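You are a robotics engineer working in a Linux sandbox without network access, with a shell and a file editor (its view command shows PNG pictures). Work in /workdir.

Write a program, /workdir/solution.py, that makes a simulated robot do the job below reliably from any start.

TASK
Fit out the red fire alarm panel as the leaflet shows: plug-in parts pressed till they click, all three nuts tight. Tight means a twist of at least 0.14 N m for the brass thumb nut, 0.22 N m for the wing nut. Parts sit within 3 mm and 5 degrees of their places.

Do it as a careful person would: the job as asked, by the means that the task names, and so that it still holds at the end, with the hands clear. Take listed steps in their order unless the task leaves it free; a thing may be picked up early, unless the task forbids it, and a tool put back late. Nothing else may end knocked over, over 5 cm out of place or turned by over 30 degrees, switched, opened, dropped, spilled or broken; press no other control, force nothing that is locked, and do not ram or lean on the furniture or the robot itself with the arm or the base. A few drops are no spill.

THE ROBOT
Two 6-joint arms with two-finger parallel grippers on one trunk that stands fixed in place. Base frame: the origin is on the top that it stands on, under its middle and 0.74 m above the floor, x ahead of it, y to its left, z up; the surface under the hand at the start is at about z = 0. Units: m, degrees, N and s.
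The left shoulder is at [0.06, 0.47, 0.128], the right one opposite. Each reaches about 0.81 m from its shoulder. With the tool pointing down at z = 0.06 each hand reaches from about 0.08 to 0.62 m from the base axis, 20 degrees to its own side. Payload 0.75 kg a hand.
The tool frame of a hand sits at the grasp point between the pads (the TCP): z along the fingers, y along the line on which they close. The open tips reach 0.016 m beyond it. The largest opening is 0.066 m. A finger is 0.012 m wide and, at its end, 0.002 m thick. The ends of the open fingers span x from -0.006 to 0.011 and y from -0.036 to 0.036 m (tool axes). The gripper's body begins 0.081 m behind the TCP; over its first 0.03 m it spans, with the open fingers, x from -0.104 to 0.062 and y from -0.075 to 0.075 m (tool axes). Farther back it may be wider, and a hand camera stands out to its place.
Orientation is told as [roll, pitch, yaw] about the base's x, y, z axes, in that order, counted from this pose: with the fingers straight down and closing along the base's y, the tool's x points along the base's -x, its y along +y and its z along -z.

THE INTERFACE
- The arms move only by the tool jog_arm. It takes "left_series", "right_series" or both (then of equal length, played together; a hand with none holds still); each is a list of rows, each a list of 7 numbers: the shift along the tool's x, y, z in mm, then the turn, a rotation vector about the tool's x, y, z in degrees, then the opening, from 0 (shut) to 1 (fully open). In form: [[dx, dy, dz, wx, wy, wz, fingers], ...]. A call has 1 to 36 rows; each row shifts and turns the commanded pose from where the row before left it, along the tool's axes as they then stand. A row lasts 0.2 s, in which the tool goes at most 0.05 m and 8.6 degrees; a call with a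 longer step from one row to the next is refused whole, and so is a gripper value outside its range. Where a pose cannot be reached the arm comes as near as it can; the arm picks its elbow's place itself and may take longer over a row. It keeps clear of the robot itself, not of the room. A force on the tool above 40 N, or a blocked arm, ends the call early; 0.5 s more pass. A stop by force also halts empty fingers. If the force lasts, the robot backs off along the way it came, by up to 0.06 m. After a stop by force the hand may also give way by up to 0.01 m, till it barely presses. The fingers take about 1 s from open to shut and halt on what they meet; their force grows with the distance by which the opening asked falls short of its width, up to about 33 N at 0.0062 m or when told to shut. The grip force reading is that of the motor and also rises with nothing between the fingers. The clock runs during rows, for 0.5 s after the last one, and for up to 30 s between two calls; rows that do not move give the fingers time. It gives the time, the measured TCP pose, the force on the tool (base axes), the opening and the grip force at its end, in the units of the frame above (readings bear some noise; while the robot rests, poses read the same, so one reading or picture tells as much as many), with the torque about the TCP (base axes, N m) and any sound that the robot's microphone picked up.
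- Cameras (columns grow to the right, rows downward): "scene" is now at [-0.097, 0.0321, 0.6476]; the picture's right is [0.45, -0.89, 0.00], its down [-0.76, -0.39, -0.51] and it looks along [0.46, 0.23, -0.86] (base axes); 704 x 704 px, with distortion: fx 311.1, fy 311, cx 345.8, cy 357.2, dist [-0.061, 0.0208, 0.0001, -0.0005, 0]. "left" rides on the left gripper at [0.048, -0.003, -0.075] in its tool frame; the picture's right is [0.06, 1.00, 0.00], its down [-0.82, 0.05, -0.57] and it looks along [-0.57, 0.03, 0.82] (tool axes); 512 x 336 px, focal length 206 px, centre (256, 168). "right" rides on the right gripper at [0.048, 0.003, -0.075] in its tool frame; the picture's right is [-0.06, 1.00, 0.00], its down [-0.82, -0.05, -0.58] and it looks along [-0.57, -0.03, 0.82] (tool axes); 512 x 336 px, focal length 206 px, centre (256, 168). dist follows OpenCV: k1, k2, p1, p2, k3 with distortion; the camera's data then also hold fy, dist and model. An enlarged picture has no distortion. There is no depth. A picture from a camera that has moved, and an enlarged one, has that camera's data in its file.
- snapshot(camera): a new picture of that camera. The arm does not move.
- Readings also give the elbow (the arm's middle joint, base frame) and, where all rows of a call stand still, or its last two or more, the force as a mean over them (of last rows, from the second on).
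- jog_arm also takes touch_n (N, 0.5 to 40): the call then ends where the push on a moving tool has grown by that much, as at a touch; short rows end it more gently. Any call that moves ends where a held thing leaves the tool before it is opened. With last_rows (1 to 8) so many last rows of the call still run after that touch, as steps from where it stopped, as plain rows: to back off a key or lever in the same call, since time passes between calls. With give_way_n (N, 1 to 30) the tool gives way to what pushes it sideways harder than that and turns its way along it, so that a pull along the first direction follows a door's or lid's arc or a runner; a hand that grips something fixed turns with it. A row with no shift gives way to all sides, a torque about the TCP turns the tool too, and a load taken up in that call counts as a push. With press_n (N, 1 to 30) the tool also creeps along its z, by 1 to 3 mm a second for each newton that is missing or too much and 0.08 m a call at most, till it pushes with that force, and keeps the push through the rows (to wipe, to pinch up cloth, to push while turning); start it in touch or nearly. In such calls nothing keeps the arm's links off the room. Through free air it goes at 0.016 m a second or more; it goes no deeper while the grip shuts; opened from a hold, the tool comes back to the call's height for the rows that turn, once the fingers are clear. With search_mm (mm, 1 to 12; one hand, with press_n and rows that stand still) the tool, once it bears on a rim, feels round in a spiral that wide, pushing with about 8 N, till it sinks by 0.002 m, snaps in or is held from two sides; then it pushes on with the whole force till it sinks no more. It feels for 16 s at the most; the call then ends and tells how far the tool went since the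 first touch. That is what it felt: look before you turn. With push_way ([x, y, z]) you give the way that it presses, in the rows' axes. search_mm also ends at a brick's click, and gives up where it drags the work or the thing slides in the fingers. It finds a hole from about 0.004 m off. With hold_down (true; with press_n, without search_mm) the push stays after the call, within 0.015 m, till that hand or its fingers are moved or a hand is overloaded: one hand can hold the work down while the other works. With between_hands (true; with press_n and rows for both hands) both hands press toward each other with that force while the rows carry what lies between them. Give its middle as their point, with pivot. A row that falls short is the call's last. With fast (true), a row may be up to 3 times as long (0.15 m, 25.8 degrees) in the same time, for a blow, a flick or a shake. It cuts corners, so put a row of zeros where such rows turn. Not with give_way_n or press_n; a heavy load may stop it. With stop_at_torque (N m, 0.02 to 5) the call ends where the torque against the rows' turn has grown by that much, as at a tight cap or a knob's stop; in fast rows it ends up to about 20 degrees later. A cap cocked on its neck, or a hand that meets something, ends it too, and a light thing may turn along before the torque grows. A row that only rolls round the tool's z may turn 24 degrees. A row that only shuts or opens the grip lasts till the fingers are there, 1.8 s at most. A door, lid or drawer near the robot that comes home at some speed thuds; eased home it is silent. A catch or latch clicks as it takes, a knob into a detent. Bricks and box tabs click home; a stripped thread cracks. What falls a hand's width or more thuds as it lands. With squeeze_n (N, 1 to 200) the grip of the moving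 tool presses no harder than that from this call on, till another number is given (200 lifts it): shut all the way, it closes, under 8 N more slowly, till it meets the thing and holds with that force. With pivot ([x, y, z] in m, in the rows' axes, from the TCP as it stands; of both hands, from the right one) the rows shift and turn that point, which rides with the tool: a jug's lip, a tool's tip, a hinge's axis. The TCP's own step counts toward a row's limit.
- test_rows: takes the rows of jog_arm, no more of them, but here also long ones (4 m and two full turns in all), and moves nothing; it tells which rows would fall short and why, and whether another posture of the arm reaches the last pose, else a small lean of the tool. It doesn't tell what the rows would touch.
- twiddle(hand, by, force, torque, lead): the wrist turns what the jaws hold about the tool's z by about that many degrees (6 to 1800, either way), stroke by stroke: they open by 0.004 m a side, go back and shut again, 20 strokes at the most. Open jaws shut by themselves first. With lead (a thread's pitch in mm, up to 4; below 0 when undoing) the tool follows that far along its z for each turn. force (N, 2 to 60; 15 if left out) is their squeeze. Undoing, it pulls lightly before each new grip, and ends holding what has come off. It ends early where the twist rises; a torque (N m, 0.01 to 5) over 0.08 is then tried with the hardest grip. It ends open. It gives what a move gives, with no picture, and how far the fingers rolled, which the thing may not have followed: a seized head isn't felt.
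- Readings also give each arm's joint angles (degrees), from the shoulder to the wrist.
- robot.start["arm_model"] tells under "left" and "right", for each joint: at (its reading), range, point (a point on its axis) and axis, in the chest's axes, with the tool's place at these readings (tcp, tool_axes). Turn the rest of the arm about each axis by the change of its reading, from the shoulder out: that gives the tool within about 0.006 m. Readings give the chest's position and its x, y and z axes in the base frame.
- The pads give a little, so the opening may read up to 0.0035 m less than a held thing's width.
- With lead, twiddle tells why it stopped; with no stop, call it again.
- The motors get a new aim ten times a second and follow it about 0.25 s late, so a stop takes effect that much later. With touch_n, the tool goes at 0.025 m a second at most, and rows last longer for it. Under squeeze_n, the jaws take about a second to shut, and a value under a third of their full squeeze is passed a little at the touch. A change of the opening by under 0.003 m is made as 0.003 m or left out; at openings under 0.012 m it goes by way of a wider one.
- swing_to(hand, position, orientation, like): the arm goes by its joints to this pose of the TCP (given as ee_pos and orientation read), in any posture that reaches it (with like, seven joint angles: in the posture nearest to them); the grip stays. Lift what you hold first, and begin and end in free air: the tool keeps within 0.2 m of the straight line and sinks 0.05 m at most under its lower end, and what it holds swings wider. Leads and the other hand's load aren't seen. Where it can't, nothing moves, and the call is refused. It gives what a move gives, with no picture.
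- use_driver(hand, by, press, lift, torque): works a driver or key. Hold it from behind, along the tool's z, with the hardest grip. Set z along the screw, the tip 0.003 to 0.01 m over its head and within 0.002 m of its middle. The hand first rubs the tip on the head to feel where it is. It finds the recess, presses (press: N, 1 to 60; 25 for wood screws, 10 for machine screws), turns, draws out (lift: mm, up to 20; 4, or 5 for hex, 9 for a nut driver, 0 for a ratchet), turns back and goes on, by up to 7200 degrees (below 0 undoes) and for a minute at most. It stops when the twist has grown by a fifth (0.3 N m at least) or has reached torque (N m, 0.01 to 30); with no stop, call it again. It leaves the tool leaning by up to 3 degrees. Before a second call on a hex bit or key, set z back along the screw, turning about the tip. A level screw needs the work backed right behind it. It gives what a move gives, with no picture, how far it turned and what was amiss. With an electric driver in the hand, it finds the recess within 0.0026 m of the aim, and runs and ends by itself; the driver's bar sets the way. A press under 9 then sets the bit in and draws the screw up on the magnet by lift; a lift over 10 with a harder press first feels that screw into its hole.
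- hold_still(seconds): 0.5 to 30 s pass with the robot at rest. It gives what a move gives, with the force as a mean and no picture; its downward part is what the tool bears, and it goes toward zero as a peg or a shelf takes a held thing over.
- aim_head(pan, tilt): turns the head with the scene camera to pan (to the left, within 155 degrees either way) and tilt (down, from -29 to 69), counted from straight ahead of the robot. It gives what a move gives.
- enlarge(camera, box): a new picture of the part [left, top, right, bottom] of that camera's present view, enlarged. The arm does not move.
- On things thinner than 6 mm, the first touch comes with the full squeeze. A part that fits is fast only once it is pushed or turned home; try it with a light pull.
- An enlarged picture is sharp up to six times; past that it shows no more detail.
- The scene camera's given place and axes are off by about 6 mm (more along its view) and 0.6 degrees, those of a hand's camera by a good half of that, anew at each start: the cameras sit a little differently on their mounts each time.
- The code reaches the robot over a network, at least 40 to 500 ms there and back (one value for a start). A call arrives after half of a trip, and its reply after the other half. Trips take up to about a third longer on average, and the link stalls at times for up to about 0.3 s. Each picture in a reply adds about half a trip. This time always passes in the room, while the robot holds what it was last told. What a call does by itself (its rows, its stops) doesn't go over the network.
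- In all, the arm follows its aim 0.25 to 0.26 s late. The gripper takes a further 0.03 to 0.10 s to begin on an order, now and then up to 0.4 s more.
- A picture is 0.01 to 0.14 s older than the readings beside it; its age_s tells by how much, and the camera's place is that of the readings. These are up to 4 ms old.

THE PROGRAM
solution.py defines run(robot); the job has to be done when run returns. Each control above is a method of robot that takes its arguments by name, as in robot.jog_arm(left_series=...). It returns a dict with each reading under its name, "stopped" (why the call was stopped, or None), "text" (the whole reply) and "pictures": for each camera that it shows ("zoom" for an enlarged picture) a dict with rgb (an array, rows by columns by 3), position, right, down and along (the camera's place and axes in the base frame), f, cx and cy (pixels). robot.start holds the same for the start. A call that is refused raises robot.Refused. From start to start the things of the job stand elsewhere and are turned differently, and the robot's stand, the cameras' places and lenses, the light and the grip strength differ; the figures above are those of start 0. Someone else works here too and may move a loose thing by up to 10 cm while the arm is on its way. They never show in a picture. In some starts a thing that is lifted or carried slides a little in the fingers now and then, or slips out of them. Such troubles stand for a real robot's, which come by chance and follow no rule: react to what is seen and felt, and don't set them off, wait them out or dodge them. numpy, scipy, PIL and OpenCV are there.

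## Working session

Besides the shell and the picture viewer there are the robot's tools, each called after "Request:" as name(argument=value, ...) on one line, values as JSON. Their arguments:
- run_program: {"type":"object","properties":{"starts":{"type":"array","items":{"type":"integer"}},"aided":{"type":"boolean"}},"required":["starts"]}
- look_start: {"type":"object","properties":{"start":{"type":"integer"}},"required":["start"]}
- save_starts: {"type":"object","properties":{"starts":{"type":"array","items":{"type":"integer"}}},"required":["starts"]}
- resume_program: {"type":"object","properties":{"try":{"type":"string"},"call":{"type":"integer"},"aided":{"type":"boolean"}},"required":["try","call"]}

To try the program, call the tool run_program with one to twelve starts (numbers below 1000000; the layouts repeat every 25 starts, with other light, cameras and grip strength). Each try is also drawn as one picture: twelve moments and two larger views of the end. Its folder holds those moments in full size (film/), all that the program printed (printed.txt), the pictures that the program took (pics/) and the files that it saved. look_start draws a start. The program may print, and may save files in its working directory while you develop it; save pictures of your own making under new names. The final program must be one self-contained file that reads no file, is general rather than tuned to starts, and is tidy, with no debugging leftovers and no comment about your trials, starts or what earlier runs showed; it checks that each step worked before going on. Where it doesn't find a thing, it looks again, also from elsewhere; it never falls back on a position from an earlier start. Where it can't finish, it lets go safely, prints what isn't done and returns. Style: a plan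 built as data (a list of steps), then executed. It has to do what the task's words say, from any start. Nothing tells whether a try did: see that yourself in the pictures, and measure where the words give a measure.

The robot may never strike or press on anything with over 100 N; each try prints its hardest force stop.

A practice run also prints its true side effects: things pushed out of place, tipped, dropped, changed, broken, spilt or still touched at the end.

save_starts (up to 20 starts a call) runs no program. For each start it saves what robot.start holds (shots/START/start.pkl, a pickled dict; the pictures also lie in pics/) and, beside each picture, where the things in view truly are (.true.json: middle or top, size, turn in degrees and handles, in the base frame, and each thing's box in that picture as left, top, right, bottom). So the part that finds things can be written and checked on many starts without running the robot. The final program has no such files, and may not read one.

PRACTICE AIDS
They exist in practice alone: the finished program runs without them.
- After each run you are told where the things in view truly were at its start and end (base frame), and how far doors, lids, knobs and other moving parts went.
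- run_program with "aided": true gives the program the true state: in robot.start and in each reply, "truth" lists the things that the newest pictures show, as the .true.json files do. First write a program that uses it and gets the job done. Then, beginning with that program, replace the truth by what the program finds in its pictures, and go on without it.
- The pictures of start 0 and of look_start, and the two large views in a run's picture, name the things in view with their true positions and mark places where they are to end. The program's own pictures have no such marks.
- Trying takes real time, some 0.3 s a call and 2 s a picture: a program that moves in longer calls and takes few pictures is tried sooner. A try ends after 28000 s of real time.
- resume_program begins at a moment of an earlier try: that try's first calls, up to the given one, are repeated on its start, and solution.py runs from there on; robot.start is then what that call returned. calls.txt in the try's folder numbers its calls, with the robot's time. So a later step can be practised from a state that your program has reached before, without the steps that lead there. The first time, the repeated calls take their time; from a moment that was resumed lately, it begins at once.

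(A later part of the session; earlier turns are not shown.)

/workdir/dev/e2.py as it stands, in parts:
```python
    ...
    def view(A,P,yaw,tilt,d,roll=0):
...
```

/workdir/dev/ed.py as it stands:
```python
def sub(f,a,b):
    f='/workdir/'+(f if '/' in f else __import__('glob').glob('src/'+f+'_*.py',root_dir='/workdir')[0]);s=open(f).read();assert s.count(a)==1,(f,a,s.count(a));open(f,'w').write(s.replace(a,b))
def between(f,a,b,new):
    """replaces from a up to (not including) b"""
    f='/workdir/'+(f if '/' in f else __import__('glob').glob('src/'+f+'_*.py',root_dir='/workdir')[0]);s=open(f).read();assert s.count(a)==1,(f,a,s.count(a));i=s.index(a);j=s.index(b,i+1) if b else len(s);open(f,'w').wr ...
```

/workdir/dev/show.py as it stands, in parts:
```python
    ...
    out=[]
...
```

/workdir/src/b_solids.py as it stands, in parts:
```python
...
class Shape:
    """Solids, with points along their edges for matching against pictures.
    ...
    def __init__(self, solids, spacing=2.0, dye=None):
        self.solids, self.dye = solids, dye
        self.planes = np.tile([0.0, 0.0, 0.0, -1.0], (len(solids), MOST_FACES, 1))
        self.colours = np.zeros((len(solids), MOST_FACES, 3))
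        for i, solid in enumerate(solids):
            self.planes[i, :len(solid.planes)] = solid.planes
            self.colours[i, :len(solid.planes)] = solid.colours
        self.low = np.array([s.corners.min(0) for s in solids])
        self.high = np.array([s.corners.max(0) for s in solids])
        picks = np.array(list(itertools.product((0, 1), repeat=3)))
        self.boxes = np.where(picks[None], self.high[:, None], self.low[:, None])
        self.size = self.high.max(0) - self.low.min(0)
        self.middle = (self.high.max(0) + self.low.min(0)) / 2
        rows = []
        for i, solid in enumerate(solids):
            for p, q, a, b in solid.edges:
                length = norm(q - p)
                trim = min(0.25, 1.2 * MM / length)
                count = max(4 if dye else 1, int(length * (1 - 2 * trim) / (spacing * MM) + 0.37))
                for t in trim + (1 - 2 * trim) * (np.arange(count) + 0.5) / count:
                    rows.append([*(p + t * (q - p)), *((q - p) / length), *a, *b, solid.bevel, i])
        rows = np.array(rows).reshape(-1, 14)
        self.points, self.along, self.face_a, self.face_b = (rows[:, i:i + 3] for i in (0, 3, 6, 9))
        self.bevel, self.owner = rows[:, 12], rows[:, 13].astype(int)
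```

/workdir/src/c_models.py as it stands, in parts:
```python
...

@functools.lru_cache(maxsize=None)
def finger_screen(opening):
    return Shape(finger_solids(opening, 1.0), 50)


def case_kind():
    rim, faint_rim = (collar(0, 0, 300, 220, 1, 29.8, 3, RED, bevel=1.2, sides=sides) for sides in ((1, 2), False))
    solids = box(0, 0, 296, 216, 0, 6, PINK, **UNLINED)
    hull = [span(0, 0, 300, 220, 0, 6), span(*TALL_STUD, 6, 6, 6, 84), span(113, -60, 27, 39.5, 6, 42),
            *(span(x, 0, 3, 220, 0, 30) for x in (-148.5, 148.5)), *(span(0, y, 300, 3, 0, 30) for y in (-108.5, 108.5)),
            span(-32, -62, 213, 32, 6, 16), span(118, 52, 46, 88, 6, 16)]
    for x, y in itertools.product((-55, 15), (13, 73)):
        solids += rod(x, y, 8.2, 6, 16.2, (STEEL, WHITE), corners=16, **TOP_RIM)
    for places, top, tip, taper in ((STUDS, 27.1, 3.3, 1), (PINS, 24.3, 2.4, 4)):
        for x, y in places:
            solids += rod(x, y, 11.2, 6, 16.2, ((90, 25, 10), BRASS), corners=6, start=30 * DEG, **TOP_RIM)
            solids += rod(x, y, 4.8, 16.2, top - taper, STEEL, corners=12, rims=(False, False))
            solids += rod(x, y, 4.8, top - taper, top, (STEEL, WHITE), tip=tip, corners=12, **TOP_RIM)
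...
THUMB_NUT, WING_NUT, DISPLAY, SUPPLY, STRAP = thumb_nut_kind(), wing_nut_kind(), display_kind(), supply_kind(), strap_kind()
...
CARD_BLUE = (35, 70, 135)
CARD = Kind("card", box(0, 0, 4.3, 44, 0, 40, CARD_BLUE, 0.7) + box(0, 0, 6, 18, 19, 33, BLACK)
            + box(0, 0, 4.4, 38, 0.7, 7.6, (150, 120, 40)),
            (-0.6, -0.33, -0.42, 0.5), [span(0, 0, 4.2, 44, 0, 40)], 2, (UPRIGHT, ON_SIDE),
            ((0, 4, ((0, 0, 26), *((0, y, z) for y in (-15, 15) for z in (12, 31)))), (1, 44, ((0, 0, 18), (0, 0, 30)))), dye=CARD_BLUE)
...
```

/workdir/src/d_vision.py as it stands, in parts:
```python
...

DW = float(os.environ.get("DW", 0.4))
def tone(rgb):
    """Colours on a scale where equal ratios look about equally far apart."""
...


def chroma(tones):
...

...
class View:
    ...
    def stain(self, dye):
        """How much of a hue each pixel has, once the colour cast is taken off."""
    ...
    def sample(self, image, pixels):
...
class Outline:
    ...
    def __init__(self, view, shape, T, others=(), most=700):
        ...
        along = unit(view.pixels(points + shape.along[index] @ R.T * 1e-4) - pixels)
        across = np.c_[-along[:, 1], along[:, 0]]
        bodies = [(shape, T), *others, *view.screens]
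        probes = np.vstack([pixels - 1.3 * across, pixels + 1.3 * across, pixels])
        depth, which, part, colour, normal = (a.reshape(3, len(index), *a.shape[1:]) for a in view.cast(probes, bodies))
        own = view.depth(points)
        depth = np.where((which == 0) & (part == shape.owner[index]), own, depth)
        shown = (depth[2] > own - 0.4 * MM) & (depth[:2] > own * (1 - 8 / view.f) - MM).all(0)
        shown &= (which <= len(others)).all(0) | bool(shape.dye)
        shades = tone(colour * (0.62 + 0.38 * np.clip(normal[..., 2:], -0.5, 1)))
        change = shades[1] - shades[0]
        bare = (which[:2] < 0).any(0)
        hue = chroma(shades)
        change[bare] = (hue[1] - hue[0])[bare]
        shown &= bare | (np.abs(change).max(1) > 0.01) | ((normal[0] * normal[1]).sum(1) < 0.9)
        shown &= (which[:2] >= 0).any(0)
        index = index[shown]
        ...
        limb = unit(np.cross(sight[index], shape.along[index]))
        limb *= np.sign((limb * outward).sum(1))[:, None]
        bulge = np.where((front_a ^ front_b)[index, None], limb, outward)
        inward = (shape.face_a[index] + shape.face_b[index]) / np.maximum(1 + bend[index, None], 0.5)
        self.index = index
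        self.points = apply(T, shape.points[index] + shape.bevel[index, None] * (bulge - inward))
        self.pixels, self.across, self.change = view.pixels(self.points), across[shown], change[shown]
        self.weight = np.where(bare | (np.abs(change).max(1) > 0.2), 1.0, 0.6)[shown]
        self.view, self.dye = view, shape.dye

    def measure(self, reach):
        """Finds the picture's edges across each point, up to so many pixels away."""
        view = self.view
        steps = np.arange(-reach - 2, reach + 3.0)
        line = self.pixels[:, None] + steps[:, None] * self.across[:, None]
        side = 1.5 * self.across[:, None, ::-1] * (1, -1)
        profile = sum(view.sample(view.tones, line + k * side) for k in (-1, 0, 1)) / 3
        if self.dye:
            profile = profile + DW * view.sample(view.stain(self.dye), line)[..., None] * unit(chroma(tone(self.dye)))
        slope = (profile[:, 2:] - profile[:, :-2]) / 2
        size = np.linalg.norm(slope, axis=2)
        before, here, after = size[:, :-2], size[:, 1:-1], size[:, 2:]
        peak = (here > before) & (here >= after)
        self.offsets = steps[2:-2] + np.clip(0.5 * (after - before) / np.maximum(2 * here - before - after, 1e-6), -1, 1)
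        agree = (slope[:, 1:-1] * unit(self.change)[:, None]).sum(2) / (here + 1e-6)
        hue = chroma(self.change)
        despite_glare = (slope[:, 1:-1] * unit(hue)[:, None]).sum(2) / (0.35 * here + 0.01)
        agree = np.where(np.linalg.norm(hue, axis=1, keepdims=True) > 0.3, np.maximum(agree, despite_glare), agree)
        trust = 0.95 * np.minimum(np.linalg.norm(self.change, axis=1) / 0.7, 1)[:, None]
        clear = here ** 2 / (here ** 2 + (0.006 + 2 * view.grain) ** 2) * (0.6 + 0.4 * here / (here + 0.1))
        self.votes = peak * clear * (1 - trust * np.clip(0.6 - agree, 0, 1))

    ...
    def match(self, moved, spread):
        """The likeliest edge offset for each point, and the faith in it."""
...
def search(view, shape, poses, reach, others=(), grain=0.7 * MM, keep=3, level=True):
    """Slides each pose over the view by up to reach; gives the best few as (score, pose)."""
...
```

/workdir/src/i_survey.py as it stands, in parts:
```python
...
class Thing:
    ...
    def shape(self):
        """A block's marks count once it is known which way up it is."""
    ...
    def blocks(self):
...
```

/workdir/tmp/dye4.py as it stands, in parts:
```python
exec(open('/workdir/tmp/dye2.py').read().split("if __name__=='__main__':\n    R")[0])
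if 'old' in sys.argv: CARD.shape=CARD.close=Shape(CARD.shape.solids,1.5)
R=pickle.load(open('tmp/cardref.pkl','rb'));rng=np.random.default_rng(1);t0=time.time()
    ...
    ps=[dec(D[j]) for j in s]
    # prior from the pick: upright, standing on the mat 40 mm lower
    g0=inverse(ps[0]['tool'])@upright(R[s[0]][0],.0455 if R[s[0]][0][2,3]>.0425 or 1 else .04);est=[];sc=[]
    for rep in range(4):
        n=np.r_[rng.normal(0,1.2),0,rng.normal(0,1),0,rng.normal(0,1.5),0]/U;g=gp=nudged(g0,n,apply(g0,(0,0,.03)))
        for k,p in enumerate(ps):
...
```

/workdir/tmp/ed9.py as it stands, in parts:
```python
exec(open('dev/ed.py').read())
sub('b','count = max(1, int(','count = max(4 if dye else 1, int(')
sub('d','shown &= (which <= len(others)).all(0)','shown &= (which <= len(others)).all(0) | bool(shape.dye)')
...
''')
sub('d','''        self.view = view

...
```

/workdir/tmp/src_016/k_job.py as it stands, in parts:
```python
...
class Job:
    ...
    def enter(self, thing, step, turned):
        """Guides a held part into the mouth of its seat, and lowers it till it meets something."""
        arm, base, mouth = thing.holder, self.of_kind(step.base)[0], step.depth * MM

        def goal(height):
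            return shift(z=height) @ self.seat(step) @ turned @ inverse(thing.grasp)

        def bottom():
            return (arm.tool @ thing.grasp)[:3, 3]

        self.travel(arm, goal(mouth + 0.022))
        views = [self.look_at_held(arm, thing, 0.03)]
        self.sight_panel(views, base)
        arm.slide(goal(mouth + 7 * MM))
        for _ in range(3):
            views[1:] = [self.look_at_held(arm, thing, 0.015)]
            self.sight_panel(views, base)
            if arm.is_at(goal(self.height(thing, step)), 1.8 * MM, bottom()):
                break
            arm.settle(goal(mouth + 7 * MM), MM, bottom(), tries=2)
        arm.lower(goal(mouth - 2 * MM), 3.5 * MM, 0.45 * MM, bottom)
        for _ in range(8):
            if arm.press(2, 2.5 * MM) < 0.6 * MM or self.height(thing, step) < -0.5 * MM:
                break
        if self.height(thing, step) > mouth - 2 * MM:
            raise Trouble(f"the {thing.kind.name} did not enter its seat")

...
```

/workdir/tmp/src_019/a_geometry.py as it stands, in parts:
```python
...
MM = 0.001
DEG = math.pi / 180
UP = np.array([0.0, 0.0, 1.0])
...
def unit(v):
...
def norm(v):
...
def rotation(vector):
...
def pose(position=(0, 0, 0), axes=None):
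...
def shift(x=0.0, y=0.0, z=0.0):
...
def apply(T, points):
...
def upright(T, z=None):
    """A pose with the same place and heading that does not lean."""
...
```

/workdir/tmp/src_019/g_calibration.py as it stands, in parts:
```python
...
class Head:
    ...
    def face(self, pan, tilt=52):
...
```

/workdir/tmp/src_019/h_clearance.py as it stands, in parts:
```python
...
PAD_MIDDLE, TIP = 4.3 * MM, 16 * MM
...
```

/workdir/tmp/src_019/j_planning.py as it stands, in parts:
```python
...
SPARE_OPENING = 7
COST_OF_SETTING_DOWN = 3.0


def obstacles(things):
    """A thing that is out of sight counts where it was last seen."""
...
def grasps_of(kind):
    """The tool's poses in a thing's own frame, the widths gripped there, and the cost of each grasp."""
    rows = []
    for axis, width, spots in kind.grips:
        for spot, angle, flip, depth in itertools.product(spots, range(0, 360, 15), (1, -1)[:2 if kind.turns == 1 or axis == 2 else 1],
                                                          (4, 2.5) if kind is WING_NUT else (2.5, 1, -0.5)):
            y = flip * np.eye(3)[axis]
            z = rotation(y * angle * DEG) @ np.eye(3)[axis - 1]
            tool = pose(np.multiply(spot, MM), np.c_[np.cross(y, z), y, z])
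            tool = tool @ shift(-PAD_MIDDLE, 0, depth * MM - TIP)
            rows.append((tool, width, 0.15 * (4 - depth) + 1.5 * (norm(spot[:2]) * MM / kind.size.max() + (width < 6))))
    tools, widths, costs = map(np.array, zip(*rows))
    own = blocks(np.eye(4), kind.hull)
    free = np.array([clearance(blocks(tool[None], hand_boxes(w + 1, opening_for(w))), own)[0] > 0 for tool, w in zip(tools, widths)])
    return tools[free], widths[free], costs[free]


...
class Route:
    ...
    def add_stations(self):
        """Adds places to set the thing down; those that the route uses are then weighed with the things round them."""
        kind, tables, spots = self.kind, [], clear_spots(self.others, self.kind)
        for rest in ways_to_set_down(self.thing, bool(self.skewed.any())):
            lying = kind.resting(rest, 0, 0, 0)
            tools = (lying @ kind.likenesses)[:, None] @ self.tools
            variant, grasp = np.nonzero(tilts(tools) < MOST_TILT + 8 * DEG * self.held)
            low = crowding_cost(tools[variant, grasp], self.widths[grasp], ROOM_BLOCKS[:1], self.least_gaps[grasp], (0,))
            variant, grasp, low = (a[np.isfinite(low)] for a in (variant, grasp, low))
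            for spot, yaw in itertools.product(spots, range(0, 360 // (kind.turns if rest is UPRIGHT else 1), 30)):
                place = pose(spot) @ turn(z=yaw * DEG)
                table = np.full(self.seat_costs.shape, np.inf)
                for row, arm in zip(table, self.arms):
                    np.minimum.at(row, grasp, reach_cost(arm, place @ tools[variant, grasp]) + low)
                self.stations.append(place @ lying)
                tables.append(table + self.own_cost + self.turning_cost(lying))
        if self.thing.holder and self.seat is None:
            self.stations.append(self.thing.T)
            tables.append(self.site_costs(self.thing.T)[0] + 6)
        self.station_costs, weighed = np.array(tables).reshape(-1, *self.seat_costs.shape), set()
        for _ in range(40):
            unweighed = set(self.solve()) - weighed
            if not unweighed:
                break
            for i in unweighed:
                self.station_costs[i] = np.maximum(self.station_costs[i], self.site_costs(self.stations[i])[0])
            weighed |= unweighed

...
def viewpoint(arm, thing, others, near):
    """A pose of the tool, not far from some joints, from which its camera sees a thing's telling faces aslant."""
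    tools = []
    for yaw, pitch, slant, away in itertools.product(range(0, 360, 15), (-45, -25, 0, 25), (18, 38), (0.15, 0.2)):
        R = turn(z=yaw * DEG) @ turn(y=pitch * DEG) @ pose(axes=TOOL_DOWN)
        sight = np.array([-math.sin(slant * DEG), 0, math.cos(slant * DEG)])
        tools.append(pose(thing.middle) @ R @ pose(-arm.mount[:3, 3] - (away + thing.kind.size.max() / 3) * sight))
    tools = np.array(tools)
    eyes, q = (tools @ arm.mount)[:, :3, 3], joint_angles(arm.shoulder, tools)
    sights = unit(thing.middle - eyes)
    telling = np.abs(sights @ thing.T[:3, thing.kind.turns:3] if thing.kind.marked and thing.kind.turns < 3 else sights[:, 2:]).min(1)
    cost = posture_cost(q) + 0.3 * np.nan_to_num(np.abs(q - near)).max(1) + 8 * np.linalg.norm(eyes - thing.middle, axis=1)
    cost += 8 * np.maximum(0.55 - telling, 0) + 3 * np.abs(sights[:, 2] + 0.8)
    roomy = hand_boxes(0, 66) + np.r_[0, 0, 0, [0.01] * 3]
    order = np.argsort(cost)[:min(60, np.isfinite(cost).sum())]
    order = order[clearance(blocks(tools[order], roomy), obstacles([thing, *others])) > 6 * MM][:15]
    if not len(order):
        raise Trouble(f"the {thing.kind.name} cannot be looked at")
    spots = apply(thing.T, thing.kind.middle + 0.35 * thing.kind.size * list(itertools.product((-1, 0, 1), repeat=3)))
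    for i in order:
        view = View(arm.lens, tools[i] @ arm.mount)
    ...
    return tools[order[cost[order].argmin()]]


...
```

```bash
cd /workdir; python3 - <<'EOF'
s=open('tmp/dye4.py').read()
s=s.replace("    # prior from","    if abs(unit(apply(R[s[0]][0],CARD.middle)-ps[0]['T'][:3,3])@R[s[0]][0][:3,0])<.3: continue\n    # prior from")
s=s.replace("upright(R[s[0]][0],.0455 if R[s[0]][0][2,3]>.0425 or 1 else .04)","R[s[0]][0]").replace("range(4):\n        n=","range(8):\n        n=").replace("rep==3","rep>5")
s=s.replace("if 'old' in sys.argv:","if 'few' in sys.argv: CARD.shape=CARD.close=Shape(CARD.shape.solids,1.5);CARD.shape.dye=CARD_BLUE\nif 'old' in sys.argv:")
open('tmp/dye4.py','w').write(s)
EOF
(python3 tmp/dye4.py old > tmp/o1.txt 2>&1; DW=0 python3 tmp/dye4.py >> tmp/o1.txt 2>&1) & python3 tmp/dye4.py; DW=0 python3 tmp/dye4.py few; wait; cat tmp/o1.txt
```

```text
408 x>1,2,3 [30, 0, 0] z>2,4 [32, 0] med [0.06 0.04 0.16 3.5  0.62] offset rms [0.39 0.09 0.93] 47
408 x>1,2,3 [6, 0, 0] z>2,4 [16, 2] med [0.04 0.03 0.14 3.5  0.64] offset rms [0.42 0.07 0.86] 44
408 x>1,2,3 [7, 0, 0] z>2,4 [15, 3] med [0.04 0.03 0.15 3.5  0.64] offset rms [0.41 0.07 0.86] 32
408 x>1,2,3 [4, 0, 0] z>2,4 [10, 2] med [0.03 0.03 0.12 3.5  0.63] offset rms [0.42 0.07 0.88] 44
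```

```bash
cd /workdir; cat > tmp/ed10.py <<'EOF'
exec(open('dev/ed.py').read())
sub('b','count = max(4 if dye else 1, int(','count = max(1, int(')
sub('d','.all(0) | bool(shape.dye)','.all(0)')
sub('d','''        if self.dye:
            profile = profile + DW * view.sample(view.stain(self.dye), line)[..., None] * unit(chroma(tone(self.dye)))
''','')
sub('d','self.view, self.dye = view, shape.dye','self.view = view')
sub('d','DW = float(os.environ.get("DW", 0.4))\n','')
between('j','''@functools.lru_cache(maxsize=None)
def grasps_of''','''    own = blocks(np.eye(4), kind.hull)''','''@functools.lru_cache(maxsize=None)
def grasps_of(kind):
    """The tool's poses in a thing's own frame, the widths gripped there, and the cost of each grasp.

    A card is best held so that the hand's camera sees its face."""
    rows, depths = [], {WING_NUT: (4, 2.5), CARD: (2.5, 1, -0.5, -2)}.get(kind, (2.5, 1, -0.5))
    for axis, width, spots in kind.grips:
        flips = (1, -1) if kind.turns == 1 or axis == 2 else (1,)
        for spot, angle, flip, depth in itertools.product(spots, range(0, 360, 15), flips, depths):
            y = flip * np.eye(3)[axis]
            z = rotation(y * angle * DEG) @ np.eye(3)[axis - 1]
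            tool = pose(np.multiply(spot, MM), np.c_[np.cross(y, z), y, z])
            tool = tool @ shift(-PAD_MIDDLE, 0, depth * MM - TIP)
            edge_on = max(1 - abs(unit(apply(tool, EYE) - kind.middle)[0]) / 0.38, 0) if kind is CARD else 0
            rows.append((tool, width, 0.15 * (4 - depth) + 1.5 * norm(spot[:2]) * MM / kind.size.max() + 5 * edge_on))
    tools, widths, costs = map(np.array, zip(*rows))
''')
sub('j','COST_OF_SETTING_DOWN = 3.0\n','COST_OF_SETTING_DOWN = 3.0\nCOST_OF_STANDING_A_CARD = 5.0\nEYE = (0.048, 0, -0.075)    # about where a hand\'s camera is in the tool\'s frame\n')
sub('j','''            variant, grasp, low = (a[np.isfinite(low)] for a in (variant, grasp, low))
''','''            low += COST_OF_STANDING_A_CARD / 2 * (kind is CARD and lying[2, 2] > 0.5)
            variant, grasp, low = (a[np.isfinite(low)] for a in (variant, grasp, low))
''')
sub('j','''    telling = np.abs(sights @ thing.T[:3, thing.kind.turns:3] if thing.kind.marked and thing.kind.turns < 3 else sights[:, 2:]).min(1)
''','''    faces = thing.T[:3, :1] if thing.kind is CARD else thing.T[:3, thing.kind.turns:3] if thing.kind.marked and thing.kind.turns < 3 else UP[:, None]
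    telling = np.abs(sights @ faces).min(1)
''')
EOF
python3 tmp/ed10.py; cat > tmp/t12.py <<'EOF'
import re,glob,collections,numpy as np
R=collections.defaultdict(list);P=collections.Counter()
for f in sorted(glob.glob('/workdir/runs/019_start*/trace.txt')):
    kind=None;ent=False
    for l in open(f):
        if l.startswith('STEP'): kind=re.match(r'STEP \d+ (.*) \S+s',l)[1].split()[-1]
        if 'entered h' in l: ent=True;h=float(l.split()[2]);snap=False;F=0
        if ent and 'snap' in l: snap=True
        if ent and (m:=re.search(r'F=\[(.*?)\]',l)): F=max(F,np.linalg.norm([float(x) for x in m[1].split()]))
        if 'let go' in l and ent:
            v=np.array([float(x) for x in re.search(r'\[(.*)\]',l)[1].split()]);R[kind].append((np.hypot(*v[:2]),h,F,snap));ent=False
        if 'push_home' in l: P[kind,f.split('/')[-2][4:]]+=1
for k,r in R.items():
    r=np.array(r);print(k,len(r),'snaps',int(r[:,3].sum()),'lat',np.percentile(r[:,0],[50,90,100]).round(1),'h',np.percentile(r[:,1],[0,10,50,90,100]).round(1),'F',np.percentile(r[:,2],[10,50,90,100]).round())
print(dict(P))
EOF
python3 tmp/t12.py; f(){ sed -n $2p runs/019_start$1/trace.txt | cut -c1-170; }; f 2 590,648 | grep -v "swing\| n="
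```

```text
board 12 snaps 0 lat [0.6 1.  1.4] h [-1.  -0.9 -0.4  0.1  0.3] F [0. 0. 0. 0.]
nut 24 snaps 0 lat [0.7 1.3 1.7] h [3.8 4.2 4.8 5.5 6.3] F [0. 0. 0. 0.]
plug 48 snaps 38 lat [0.5 1.1 2.8] h [-0.5  0.3  1.7  4.1  6.5] F [ 0. 20. 26. 32.]
card 24 snaps 18 lat [ 1.   5.4 14.2] h [-3.5 -1.6  3.6  5.5  6.7] F [12. 22. 35. 36.]
relay 25 snaps 22 lat [0.2 0.7 1. ] h [0.4 1.2 1.5 1.9 4.5] F [17. 21. 28. 38.]
buzzer 12 snaps 10 lat [0.4 1.5 2.2] h [-2.2 -1.9  0.6  1.3  2.5] F [13. 18. 22. 39.]
fuse 23 snaps 14 lat [0.4 0.7 1. ] h [0.5 0.8 3.6 5.  5.6] F [ 0. 14. 19. 27.]
display 11 snaps 11 lat [0.4 0.6 0.6] h [-0.3  0.   0.4  2.1  2.3] F [22. 26. 31. 31.]
supply 11 snaps 0 lat [0.6 0.8 1.1] h [-0.7 -0.4 -0.2 -0.1  1.7] F [0. 0. 0. 0.]
{('plug', 'start4'): 1, ('plug', 'start5'): 1, ('buzzer', 'start5'): 1, ('card', 'start6'): 1, ('card', 'start7'): 1, ('card', 'start8'): 2, ('relay', 'start8'): 3}
  sight #117 [0.79, 0.79, 0.79, 0.67] [ 1.9 -0.2  2.1 -0.3  0.6 -0.3] at [202.3 -18.7  18.4] low 7.7
  sight #118 [0.67, 0.58] [ 0.  -0.2  0.4 -0.5 -0.1 -0.1] at [202.3 -18.9  18.8] low 8.1
   grip 0 -> 11.8 32.7 moved [ 0.2 -0.9 -0.  -0.2 -0.2  0. ] 
  held #119 [0.67] [-0.6  0.2  1.9 -0.7  0.7  0.3] o=11.8
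 route yellow plug l seat  cost 0.7 w=13 cpu 66
 * insert
  held #120 [0.61] [-0.  -0.2  0.2  0.6  0.   0. ] o=11.8
   marks [  0.  -6. -10. -17.] [ 10.   4. -10. -17.] 
  panel #120 [(0.67, 574)] [-0.   0.9  0.9 -0.6 -0.1  0.2]
  held #121 [0.56] [ 0.1  0.6 -0.5 -1.5 -0.6  0.3] o=11.8
  panel #121 [(0.66, 987)] [ 0.1 -0.  -0.1 -0.2  0.1  0. ]
  held #122 [0.58] [ 0.7 -0.5 -1.1  1.3  0.3 -0.2] o=11.8
  entered h 2.6 tilt 1
   HEARD [('heard', 'snap')] 883.6
  let go [-0.1  1.1  1.5  0.6  1.1  0.1]
   grip 20 -> 19.8 0.0 moved [ 0.6  0.2  0.6  0.1 -0.1  0. ] 
STEP 6 white plug 0.0888s
 route white plug l station  cost 11.2 w=24 cpu 69
 * examine
  sight #124 [0.7, 0.7, 0.7, 0.61] [ 0.  -0.1  1.4 -3.7  0.2 -0.8] at [167.4  94.4   7.7] low 0.9
   marks None [ 0. -3. -5. -8.] 
 route white plug l station  cost 11.1 w=24 cpu 73
 * pick
  sight #125 [0.69, 0.69, 0.69, 0.62] [-0.3  0.2  0.   1.8  1.2  0.1] at [167.1  94.6   7.7] low 0.9
  sight #126 [0.64, 0.6] [ 0.1 -0.3 -0.9 -0.5 -0.9  0.3] at [167.2  94.4   6.8] low 0.3
   grip 0 -> 23.2 33.8 moved [ 0.   0.2 -0.3  0.1 -0.3  0. ] 
  held #127 [0.53, 0.46, 0.44, 0.56, 0.55, 0.45] [  1.4   0.   -0.7   0.4 -20.   -0.4] o=23.2
 route white plug l seat  cost inf w=24 cpu 74
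TROUBLE no place for the white plug #127 [0.44, 0.56, 0.55, 0.45]
 * recover
   grip 0 -> 23.2 33.0 moved [ 0.3 -0.6  1.  -0.2 -0.1 -0. ] 
```

```bash
cd /workdir; python3 dev/show.py 019_start2 126 127 127b 019_start7 246 248 019_start4 110; f(){ sed -n $2p runs/019_start$1/trace.txt | cut -c1-170; }; f 7 1325,1356; echo; f 4 495,540; grep -n "40 N\|42 N" -B7 runs/019_start5/trace.txt | cut -c1-200 | head -14
```

```text
   1684s l n=1 d=[-0.   0.1 -0.1] err=[-0.   0.1 -0.1  0.1 -0.1  0. ] F=[ 7.2 -4.   3. ]   
   grip 17 -> 16.9 0.0 moved [ 0.2 -0.1 -0.  -0.1 -0.1  0. ] 
   1687s l n=5 d=[-1.   0.3 41.2] err=[-0.   0.2  1.2 -0.1 -0.2 -0.2] F=[ 4.1 -2.  -4.9]   
STEP 13 fuse 0.01687s
 route fuse l station  cost 12.3 w=20 cpu 142
 * examine
   1693s l n=19 d=[-189.1  -92.3  -18.8] err=[ 1.3  1.1 -1.1  0.2 -0.4  0.1] F=[ 1.8 -1.5  5.8]   
   1694s swing moved [-1.4 -0.2  0.5] bias was [ 0.  -0.1  0.1 -0.1  0.   0. ] 
  sight #245 [0.63, 0.64, 0.64, 0.59] [ 0.9 -0.5  0.4  0.2 -0.3 -0.3] at [121.6 231.4   4.9] low -0.1
   marks None [  0.   0. -10. -10.] FLIP
 route fuse l station  cost 10.7 w=24 cpu 143
 * pick
   1704s l n=33 d=[-41.1   8.5  -8.2] err=[-0.1  0.2  1.4 -0.4  0.2  0.2] F=[-3.9 -9.7 -3.8]   
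   1705s swing moved [-0.4  0.1 -0.4] bias was [-0.   0.3 -0.   0.1 -0.   0. ] 
  sight #246 [0.76, 0.76, 0.76, 0.65] [-0.1  0.3 -1.5 -0.  -1.1  0.6] at [121.5 231.7   3.4] low -1.8
   1707s l n=4 d=[ -0.2   0.3 -26.5] err=[-0.4  0.4  0.1 -0.1  0.2  0.2] F=[-0.5 -0.2  5.7]   
  sight #247 [0.73, 0.67] [-0.4 -0.1  0.3 -0.1  0.2 -0.1] at [121.1 231.6   3.7] low -1.5
   1708s l n=1 d=[-0.1 -0.7 -7. ] err=[-0.2 -0.4  0.  -0.1  0.   0.1] F=[-0.7 -3.   5.9]   
   1709s l n=1 d=[ 0.1 -0.3 -7. ] err=[-0.1 -0.6  0.  -0.1  0.1 -0. ] F=[-1.3 -2.4  5.1]   
   1710s l n=1 d=[ 0.3  0.3 -1.6] err=[ 0.2 -0.2  0.3 -0.2 -0.  -0.1] F=[-1.8 -1.7 10. ]   
   grip 0 -> 22.7 32.6 moved [ 0.   0.9  0.1  0.2 -0.1  0.1] 
   1713s l n=5 d=[-0.5 -0.3 40.1] err=[-0.5 -0.3  0.1 -0.2  0.3 -0.2] F=[ 0.2  1.  -9.4]   
  held #248 [0.73] [-0.7  0.   0.5 -0.1 -0.4  0.1] o=22.7
 route fuse l station  cost 4.8 w=24 cpu 144
 * set_down
TROUBLE no clear way for the left arm #248 [0.73]
 * recover
   grip 0 -> 22.7 32.6 moved [-0.  -1.1  1.  -0.2  0.1  0.2] 
   1719s l n=1 d=[-0.1 -0.2  0.1] err=[-0.1 -0.2  0.1 -0.2 -0.   0.1] F=[ 0.5  0.6 -2.2]   
   1721s l n=5 d=[-0.1 -0.3 30.1] err=[-0.1 -0.3  0.1 -0.3  0.6 -0.1] F=[ 0.8  0.6 -9.2]   
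 route fuse l station  cost 4.8 w=24 cpu 148
 * set_down

   689s l n=1 d=[ 0.   0.4 -6.3] err=[ 0.9 -0.1  0.7  0.1 -0.5  0.1] F=[ 1.5 -1.6  5.6]   
   690s l n=1 d=[-0.   0.2 -4.7] err=[ 0.8  0.1  0.6  0.2 -0.5  0.1] F=[ 0.8 -1.   5.9]   
   grip 0 -> 11.9 32.3 moved [-0.6 -0.5 -0.4 -0.2  0.2 -0.1] 
   692s l n=5 d=[ 1.4 -0.6 40.7] err=[ 1.4 -0.6  0.7 -0.2 -0.1 -0.2] F=[-0.3  0.  -9.5]   
  held #106 [0.77] [-1.7 -0.   1.9  0.4 -3.7  0. ] o=11.9
 route blue plug l seat  cost 1.3 w=13 cpu 50
 * insert
   696s l n=13 d=[ 348.  -139.4   11.5] err=[-0.5 -0.5  2.9  0.3 -0.3 -0.2] F=[-13.3  14.3  -2.9]   
   697s swing moved [ 0.5 -0.2 -1.1] bias was [-0.1 -0.   0.   0.   0.  -0.2] 
  held #107 [0.8] [-0.1  0.   0.1 -0.1  0.1  0.1] o=11.9
   marks [10.  6.  0. -8.] [20. 16.  0. -8.] 
  panel #107 [(0.2, 543), (0.76, 655), (0.76, 652)] [-7.4  8.7  0.3 -0.1  0.1 -2.1]
   699s l n=3 d=[ -7.5   9.3 -16.9] err=[-0.5  0.  -0.6  0.2 -0.2  0.3] F=[ 14.6 -15.8  -1.5]   
  held #108 [0.8] [ 0.   0.  -0.1 -0.1  0.   0.1] o=11.9
  panel #108 [(0.74, 1099)] [ 0.  -0.  -0.1 -0.   0.1  0. ]
   700s l n=1 d=[ 1.  -0.4 -0.6] err=[ 0.5 -0.5  1.9 -0.2 -0.2 -0.5] F=[ 14.7 -15.2   0.1]   
   701s l n=1 d=[-0.8  1.4 -4. ] err=[-0.3  0.7 -1.6  0.   0.1  0.2] F=[ 15.2 -15.8  -0.6]   
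   701s l n=1 d=[ 0.2 -0.2 -0.3] err=[ 0.   0.5  0.1  0.   0.  -0.2] F=[ 15.4 -15.4  -0.4]   
   702s l n=1 d=[-0.  -0.1  0.2] err=[ 0.1  0.4  0.2 -0.   0.2  0.2] F=[ 0.7  0.3 -4.9]   
   703s l n=1 d=[-0.4 -0.3  0.2] err=[-0.3  0.1  0.4  0.2 -0.1  0.2] F=[ 7.5 -7.  -1.9]   
   704s l n=1 d=[ 0.7 -0.6 -0.3] err=[ 0.7 -0.5  2.  -0.1 -0.   0.2] F=[ 14.1 -13.6  -0.7]   
   705s l n=1 d=[-1.5  1.6 -2.7] err=[-0.9  1.1 -2.5  0.2  0.   0.1] F=[ 13.6 -13.9  -1.6]   
   705s l n=1 d=[ 1. -0. -0.] err=[-0.2  1.3  1.1  0.2  0.2  0.1] F=[-13.9  14.1  -0.3]   
   706s l n=1 d=[ 1.5 -1.4  0.1] err=[ 1.2 -0.   1.2  0.1  0.1 -0.2] F=[-11.5  12.   -0.7]   
   707s l n=1 d=[-1.4 -0.6 -3.9] err=[-1.4 -0.6 -1.4  0.1  0.3  0. ] F=[0.1 1.5 8.4] push=2  
   709s l n=1 d=[-0.1  0.  -0.1] err=[-0.1  0.   2.4 -0.1  0.   0. ] F=[ 8.7 -6.7 15.1] push=2  
  held #109 [0.81] [ 0.2  0.1 -0.  -0.2  0.6  0.2] o=11.9
  entered h 3.3 tilt 18
   710s l n=1 d=[-0.  -0.1  0.1] err=[-0.  -0.1  1.1 -0.3  0.2  0.3] F=[ 3.1 -1.3 17.1] push=7  
   711s l n=1 d=[-0.4  3.3 -5.5] err=[-0.4  3.3 -4.5  0.5  0.3  0.2] F=[ 4.6 -1.8 22.2] push=12  
  let go [-1.1  2.6 -4.2 -0.3  1.   0.1]
   712s l n=1 d=[0.7 0.6 0.7] err=[0.7 0.6 0.7 0.2 0.2 0. ] F=[-7.   8.8 -5. ]   
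   grip 20 -> 19.8 0.1 moved [-1.4 -1.1  0.6 -0.1  0.1 -0. ] 
   715s l n=5 d=[ 0.1 -0.5 41.9] err=[-1.  -0.4  1.9 -0.2  0.3 -0.1] F=[-3.   0.2 -8.4]   
 * push_home
   717s l n=4 d=[ -2.1  -3.7 -10.9] err=[-1.3 -0.2  1.5 -0.1  0.2  0.1] F=[-13.8  16.2  -2.8]   
   718s swing moved [ 0.8 -0.6  1.3] bias was [ 0.1  0.2 -0.3 -0.1  0.2  0. ] 
  panel #110 [(0.75, 779)] [-0.2  0.  -0.5  0.1  0.1  0.1]
TROUBLE the blue plug is not in its seat #110 [0.32, 0.4, 0.5, 0.35]
 * recover
   719s l n=1 d=[0.1 0.2 0.9] err=[ 0.1  0.2  0.9  0.1  0.  -0.1] F=[-4.4  6.3 -2.9]   
   721s l n=5 d=[ 0.4  0.7 31.3] err=[ 0.4  0.7  1.3 -0.2 -0.3 -0. ] F=[-0.9  0.8 -7.3]   
 route blue plug l seat  cost 2.6 w=13 cpu 52
 * examine
   725s l n=15 d=[-26.3  -7.3  -9.5] err=[-0.9  0.3 -1.3 -0.2  0.2  0. ] F=[ 11.  -19.6   0.6]   
   726s swing moved [-0.1 -0.2 -0.1] bias was [-0.   0.1 -0.3  0.1  0.2  0.1] 
1275-   1768s r n=1 d=[-0.1 -0.2 -1.9] err=[-0.2 -0.6  0.   0.  -0.  -0.1] F=[0.5 3.3 4.8]   
1276-   1769s r n=1 d=[-0.4 -0.5 -1.2] err=[-0.4 -0.5  1.3 -0.1 -0.   0.1] F=[ 3.9 13.4 14.4] push=2  
1277-   1771s r n=1 d=[-0.1 -0.1 -0. ] err=[-0.1 -0.1  2.5  0.1 -0.3  0.2] F=[ 6.1 17.6 16.2] push=2  
1278-  held #237 [0.76] [-0.3  0.1  0.1 -0.3 -0.7 -0.1] o=20.4
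1279-  entered h 1.8 tilt 20
1280-   1772s r n=1 d=[ 0.   1.  -0.8] err=[ 0.   1.   0.2  0.2 -0.   0.1] F=[ 3.6  9.  15.4] push=7  
1281-   1774s r n=1 d=[-0.7  1.3 -3.3] err=[-0.7  1.3 -2.3  0.1  0.   0. ] F=[ 4.5 13.8 24.5] push=12  
1282:   !! stopped in row 3 (right hand): the force on the tool passed its limit at 40 N (the readings are from after the stop); the commanded pose is now the measured one [] [346.3 -39.2  39.2] [ 64.
1283:   1775s r n=1 d=[ 0.2 -0.2  0. ] err=[ 0.2 -0.2  1.   0.  -0.4  0.2] F=[ 6.2 20.  36.6] push=17 stopped in row 3 (right hand): the force on the tool passed its limit at 40 N (the readings are fr
1284:TROUBLE the right arm was stopped: stopped in row 3 (right hand): the force on the tool passed its limit at 40 N (the readings are from after the stop); the commanded pose is now the measured one
--
1544-   2098s r n=1 d=[-0.   0.   0.1] err=[ 0.2 -0.2  2.7 -0.1  0.1 -0.2] F=[ -9.7 -17.8   5. ]   
1545-   2099s r n=1 d=[ 0.  -0.  -0.1] err=[ 0.2 -0.2  2.5 -0.1  0.1 -0.2] F=[ -9.5 -16.7   5.8]   
1546-   2100s r n=1 d=[ 0.  -0.1 -1.4] err=[ 0.  -0.1  1.1 -0.1  0.1 -0. ] F=[ -9.6 -17.    7.1] push=2  
```

View /workdir/tmp/a.jpg

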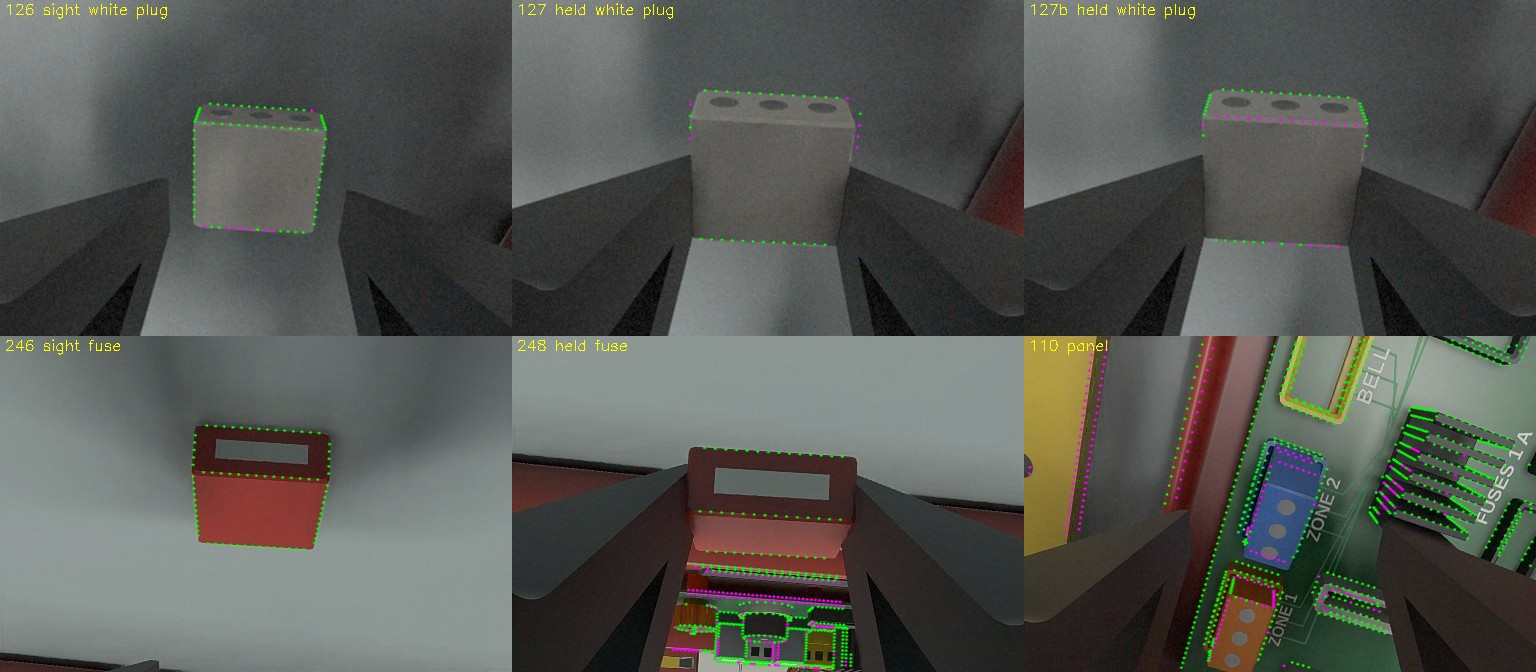

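```bash
cd /workdir; sed -n 395,490p runs/019_start4/trace.txt | grep -v "swing\| n=1 \|marks\|sight\|held" | cut -c1-140; cat src/h_clearance.py | sed -n 4,64p
```

```text
 route orange plug l station  cost 6.0 w=24 cpu 41
 * set_down
   589s l n=25 d=[-100.   155.5  -12.3] err=[-0.9  2.2 -2.3  0.6  0.6  0.3] F=[2.5 8.9 2.2]   
   591s l n=3 d=[ -0.8  -0.7 -20.6] err=[-1.4 -0.9  0.   0.   0.5 -0. ] F=[-1.  -2.1  4.6]   
  let go [ 0.   0.   0.5 -0.3 -0.4 -0.2]
   grip 31 -> 30.7 0.1 moved [ 0.2 -0.3  0.2 -0.1 -0.1  0.1] 
   599s l n=5 d=[ 1.1  0.6 40.9] err=[ 1.1  0.1  0.9 -0.1 -0.2  0.3] F=[ 0.7  1.1 -8.4]   
 route orange plug l seat  cost 2.0 w=13 cpu 42
 * pick
   604s l n=20 d=[13.6 -4.2  4.4] err=[ 2.3  0.  -0.8  0.1 -0.1  0.6] F=[-1.5  6.7  1.6]   
   606s l n=3 d=[ -1.1  -1.  -24.2] err=[-0.4 -0.6 -0.7 -0.1  0.1 -0.1] F=[-0.2 -0.4  5.1]   
   grip 0 -> 11.9 32.0 moved [ 0.   0.2 -0.3  0.  -0.   0. ] 
   612s l n=5 d=[ 0.4  0.5 41.2] err=[ 0.4  0.5  1.2  0.2 -0.1 -0.1] F=[  0.9   0.3 -10. ]   
 route orange plug l seat  cost 1.3 w=13 cpu 42
 * insert
   618s l n=26 d=[349.1 -95.2   7.5] err=[-2.1  0.6  1.3  0.  -0.2 -0.2] F=[-13.6  16.2  -2.8]   
  panel #95 [(0.73, 520)] [ 0.2 -2.2  1.   0.2  0.1 -0.4]
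   621s l n=3 d=[  1.1  -0.7 -21.1] err=[-0.   0.6  0.9 -0.2 -0.   0. ] F=[ 1.8 -1.6  5. ]   
  panel #96 [(0.69, 810)] [ 0.1  0.  -0.1  0.1  0.1  0. ]
  entered h 6.2 tilt 1
   HEARD [('heard', 'snap')] 628.3
  let go [-0.  -0.5  0.1 -0.4  0.6  0.2]
   grip 20 -> 19.8 0.0 moved [-0.2 -0.7 -0.2 -0.2  0.   0. ] 
   632s l n=5 d=[ 1.7 -1.6 41.6] err=[ 1.3 -1.6  1.6 -0.1  0.  -0.2] F=[-0.7 -0.1 -7.8]   
STEP 4 blue plug 0.0632s
 route blue plug r station  cost 12.6 w=24 cpu 46
   640s l n=17 d=[-196.5  447.8  214.5] err=[-0.6  2.7  0.2  0.3 -0.3  0.3] F=[7.6 0.6 6. ]   
 * examine
   643s r n=11 d=[ 165.9  245.2 -207.8] err=[ 3.2  1.8  1.  -0.1  0.  -0.1] F=[-10.2  -6.3  -0.8]   
 route blue plug r station  cost 11.1 w=24 cpu 48
 * pick
   650s r n=13 d=[ 58.2  23.6 -25.4] err=[-0.2  2.2  0.7  0.1 -0.1 -0.1] F=[1.5 1.2 4.8]   
   652s r n=3 d=[  0.1  -1.7 -22.6] err=[-0.6 -0.5  1.3  0.2  0.  -0.1] F=[0.1 3.  5.1]   
   grip 0 -> 22.8 31.9 moved [-0.4 -0.2 -0.5  0.1  0.1 -0.1] 
   658s r n=5 d=[-1.2  1.4 39.6] err=[-1.2  1.4 -0.4 -0.   0.2 -0.1] F=[-0.8 -1.1 -8.4]   
 route blue plug r station  cost 7.4 w=24 cpu 49
 * set_down
   660s r n=2 d=[ 0.2 -0.2  8.7] err=[ 0.2 -0.2  0.7 -0.  -0.1  0. ] F=[ 0.8 -1.7 -8.8]   
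   665s r n=21 d=[-374.6  381.8  -23.6] err=[-1.3 -1.4 -4.5 -0.5  0.1  0. ] F=[1.3 0.9 4.4]   
   668s r n=4 d=[  0.7   1.  -18.5] err=[-0.1 -0.5 -0.4 -0.3 -0.2  0.2] F=[-1.1 -0.2  4.8]   
  let go [ 0.   0.   4.   0.3 -0.1 -0.1]
   grip 31 -> 30.7 0.1 moved [ 0.   0.3  0.4  0.2  0.1 -0.1] 
   675s r n=5 d=[-0.4  0.4 38.5] err=[-0.5  0.4 -1.5 -0.1  0.1  0. ] F=[-0.6  0.6 -7.2]   
 route blue plug l seat  cost 3.5 w=13 cpu 50
   680s r n=23 d=[ 154.6 -647.7  232.4] err=[ 1.3  3.6 -1.5  0.2 -0.3  0.2] F=[ 8.2 -0.1  6. ]   
 * pick
   684s l n=13 d=[-149.5 -335.2 -231.9] err=[ 2.5  0.9  0.7  0.2 -0.1 -0.2] F=[ 0.9 -1.2  5.5]   

FAR_ENOUGH = 12 * MM
PAD_MIDDLE, TIP = 4.3 * MM, 16 * MM


def blocks(T, boxes):
    """Boxes carried by one or many poses."""
    T = T[..., None, :, :]
    middles = (T[..., :3, :3] @ boxes[..., :3, None])[..., 0] + T[..., :3, 3]
    return np.concatenate([middles, np.broadcast_to(boxes[..., 3:], middles.shape),
                           np.broadcast_to(T[..., :3, :3].reshape(*T.shape[:-2], 9), (*middles.shape[:-1], 9))], -1)


@functools.lru_cache(maxsize=None)
def hand_boxes(narrow, wide):
    """The room that the hand needs while its fingers move between two openings, given in millimetres."""
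    rows = [(-40, 40, -80, 80, -78, -115), (28, 70, -18, 18, -64, -104), (-120, -36, -28, 28, -100, -169),
            (-45, 45, -50, 50, -112, -245)]
    for side in (-1, 1):
        for near, far in itertools.pairwise((0, 3, 8, 15, 25, 37, 50)):
            rows.append((-0.6 - 0.346 * far, 9.6 + 0.198 * far, side * (narrow / 2 + 0.095 * near),
                         side * (wide / 2 + 1.9 + 0.44 * far), 16 - near, 16 - far))
        rows.append((-26, 33, side * (narrow / 2 + 4), side * (wide / 2 + 32), -34, -81))
    return spans(rows)


def extents(group):
    return (np.abs(group[..., 6:].reshape(*group.shape[:-1], 3, 3)) @ group[..., 3:6, None])[..., 0]


def gaps(a, b):
    """The distance between the blocks of each pair, or somewhat less; below nothing where they overlap."""
    axes = a[:, 6:].reshape(-1, 3, 3).transpose(0, 2, 1)
    R, t = axes @ b[:, 6:].reshape(-1, 3, 3), axes @ (b[:, :3] - a[:, :3])[..., None]
    size, ha, hb = np.abs(R), a[:, 3:6, None], b[:, None, 3:6]
    i, j = [1, 2, 0], [2, 0, 1]
    of_a = np.abs(t) - ha - (size * hb).sum(2, keepdims=True)
    of_b = np.abs((t * R).sum(1, keepdims=True)) - hb - (size * ha).sum(1, keepdims=True)
    of_both = (np.abs(t[:, j] * R[:, i] - t[:, i] * R[:, j]) - ha[:, i] * size[:, j] - ha[:, j] * size[:, i]
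               - hb[..., i] * size[..., j] - hb[..., j] * size[..., i])
    of_both = np.where(size < 0.999, of_both / np.sqrt(np.maximum(1 - R ** 2, 1e-3)), -1.0)
    return np.maximum.reduce([g.max((1, 2)) for g in (of_a, of_b, of_both)])


def clearance(moving, fixed):
    """For each set of moving blocks, the least distance from the fixed ones, counted up to FAR_ENOUGH."""
    least = np.full(len(moving), FAR_ENOUGH)
    reach, size = extents(moving) + FAR_ENOUGH, extents(fixed)
    low, high = moving[..., :3] - reach, moving[..., :3] + reach
    for block, below, above in zip(fixed, fixed[:, :3] - size, fixed[:, :3] + size):
        if len(moving) and (low.min((0, 1)) < above).all() and (high.max((0, 1)) > below).all():
            which, piece = np.nonzero(((low < above) & (high > below)).all(2))
            np.minimum.at(least, which, gaps(moving[which, piece], np.broadcast_to(block, (len(which), len(block)))))
    return least


def corners_of(group):
    signs = np.array(list(itertools.product((-1, 1), repeat=3)))
    return group[:, None, :3] + (signs * group[:, None, 3:6]) @ group[:, 6:].reshape(-1, 3, 3).transpose(0, 2, 1)
```

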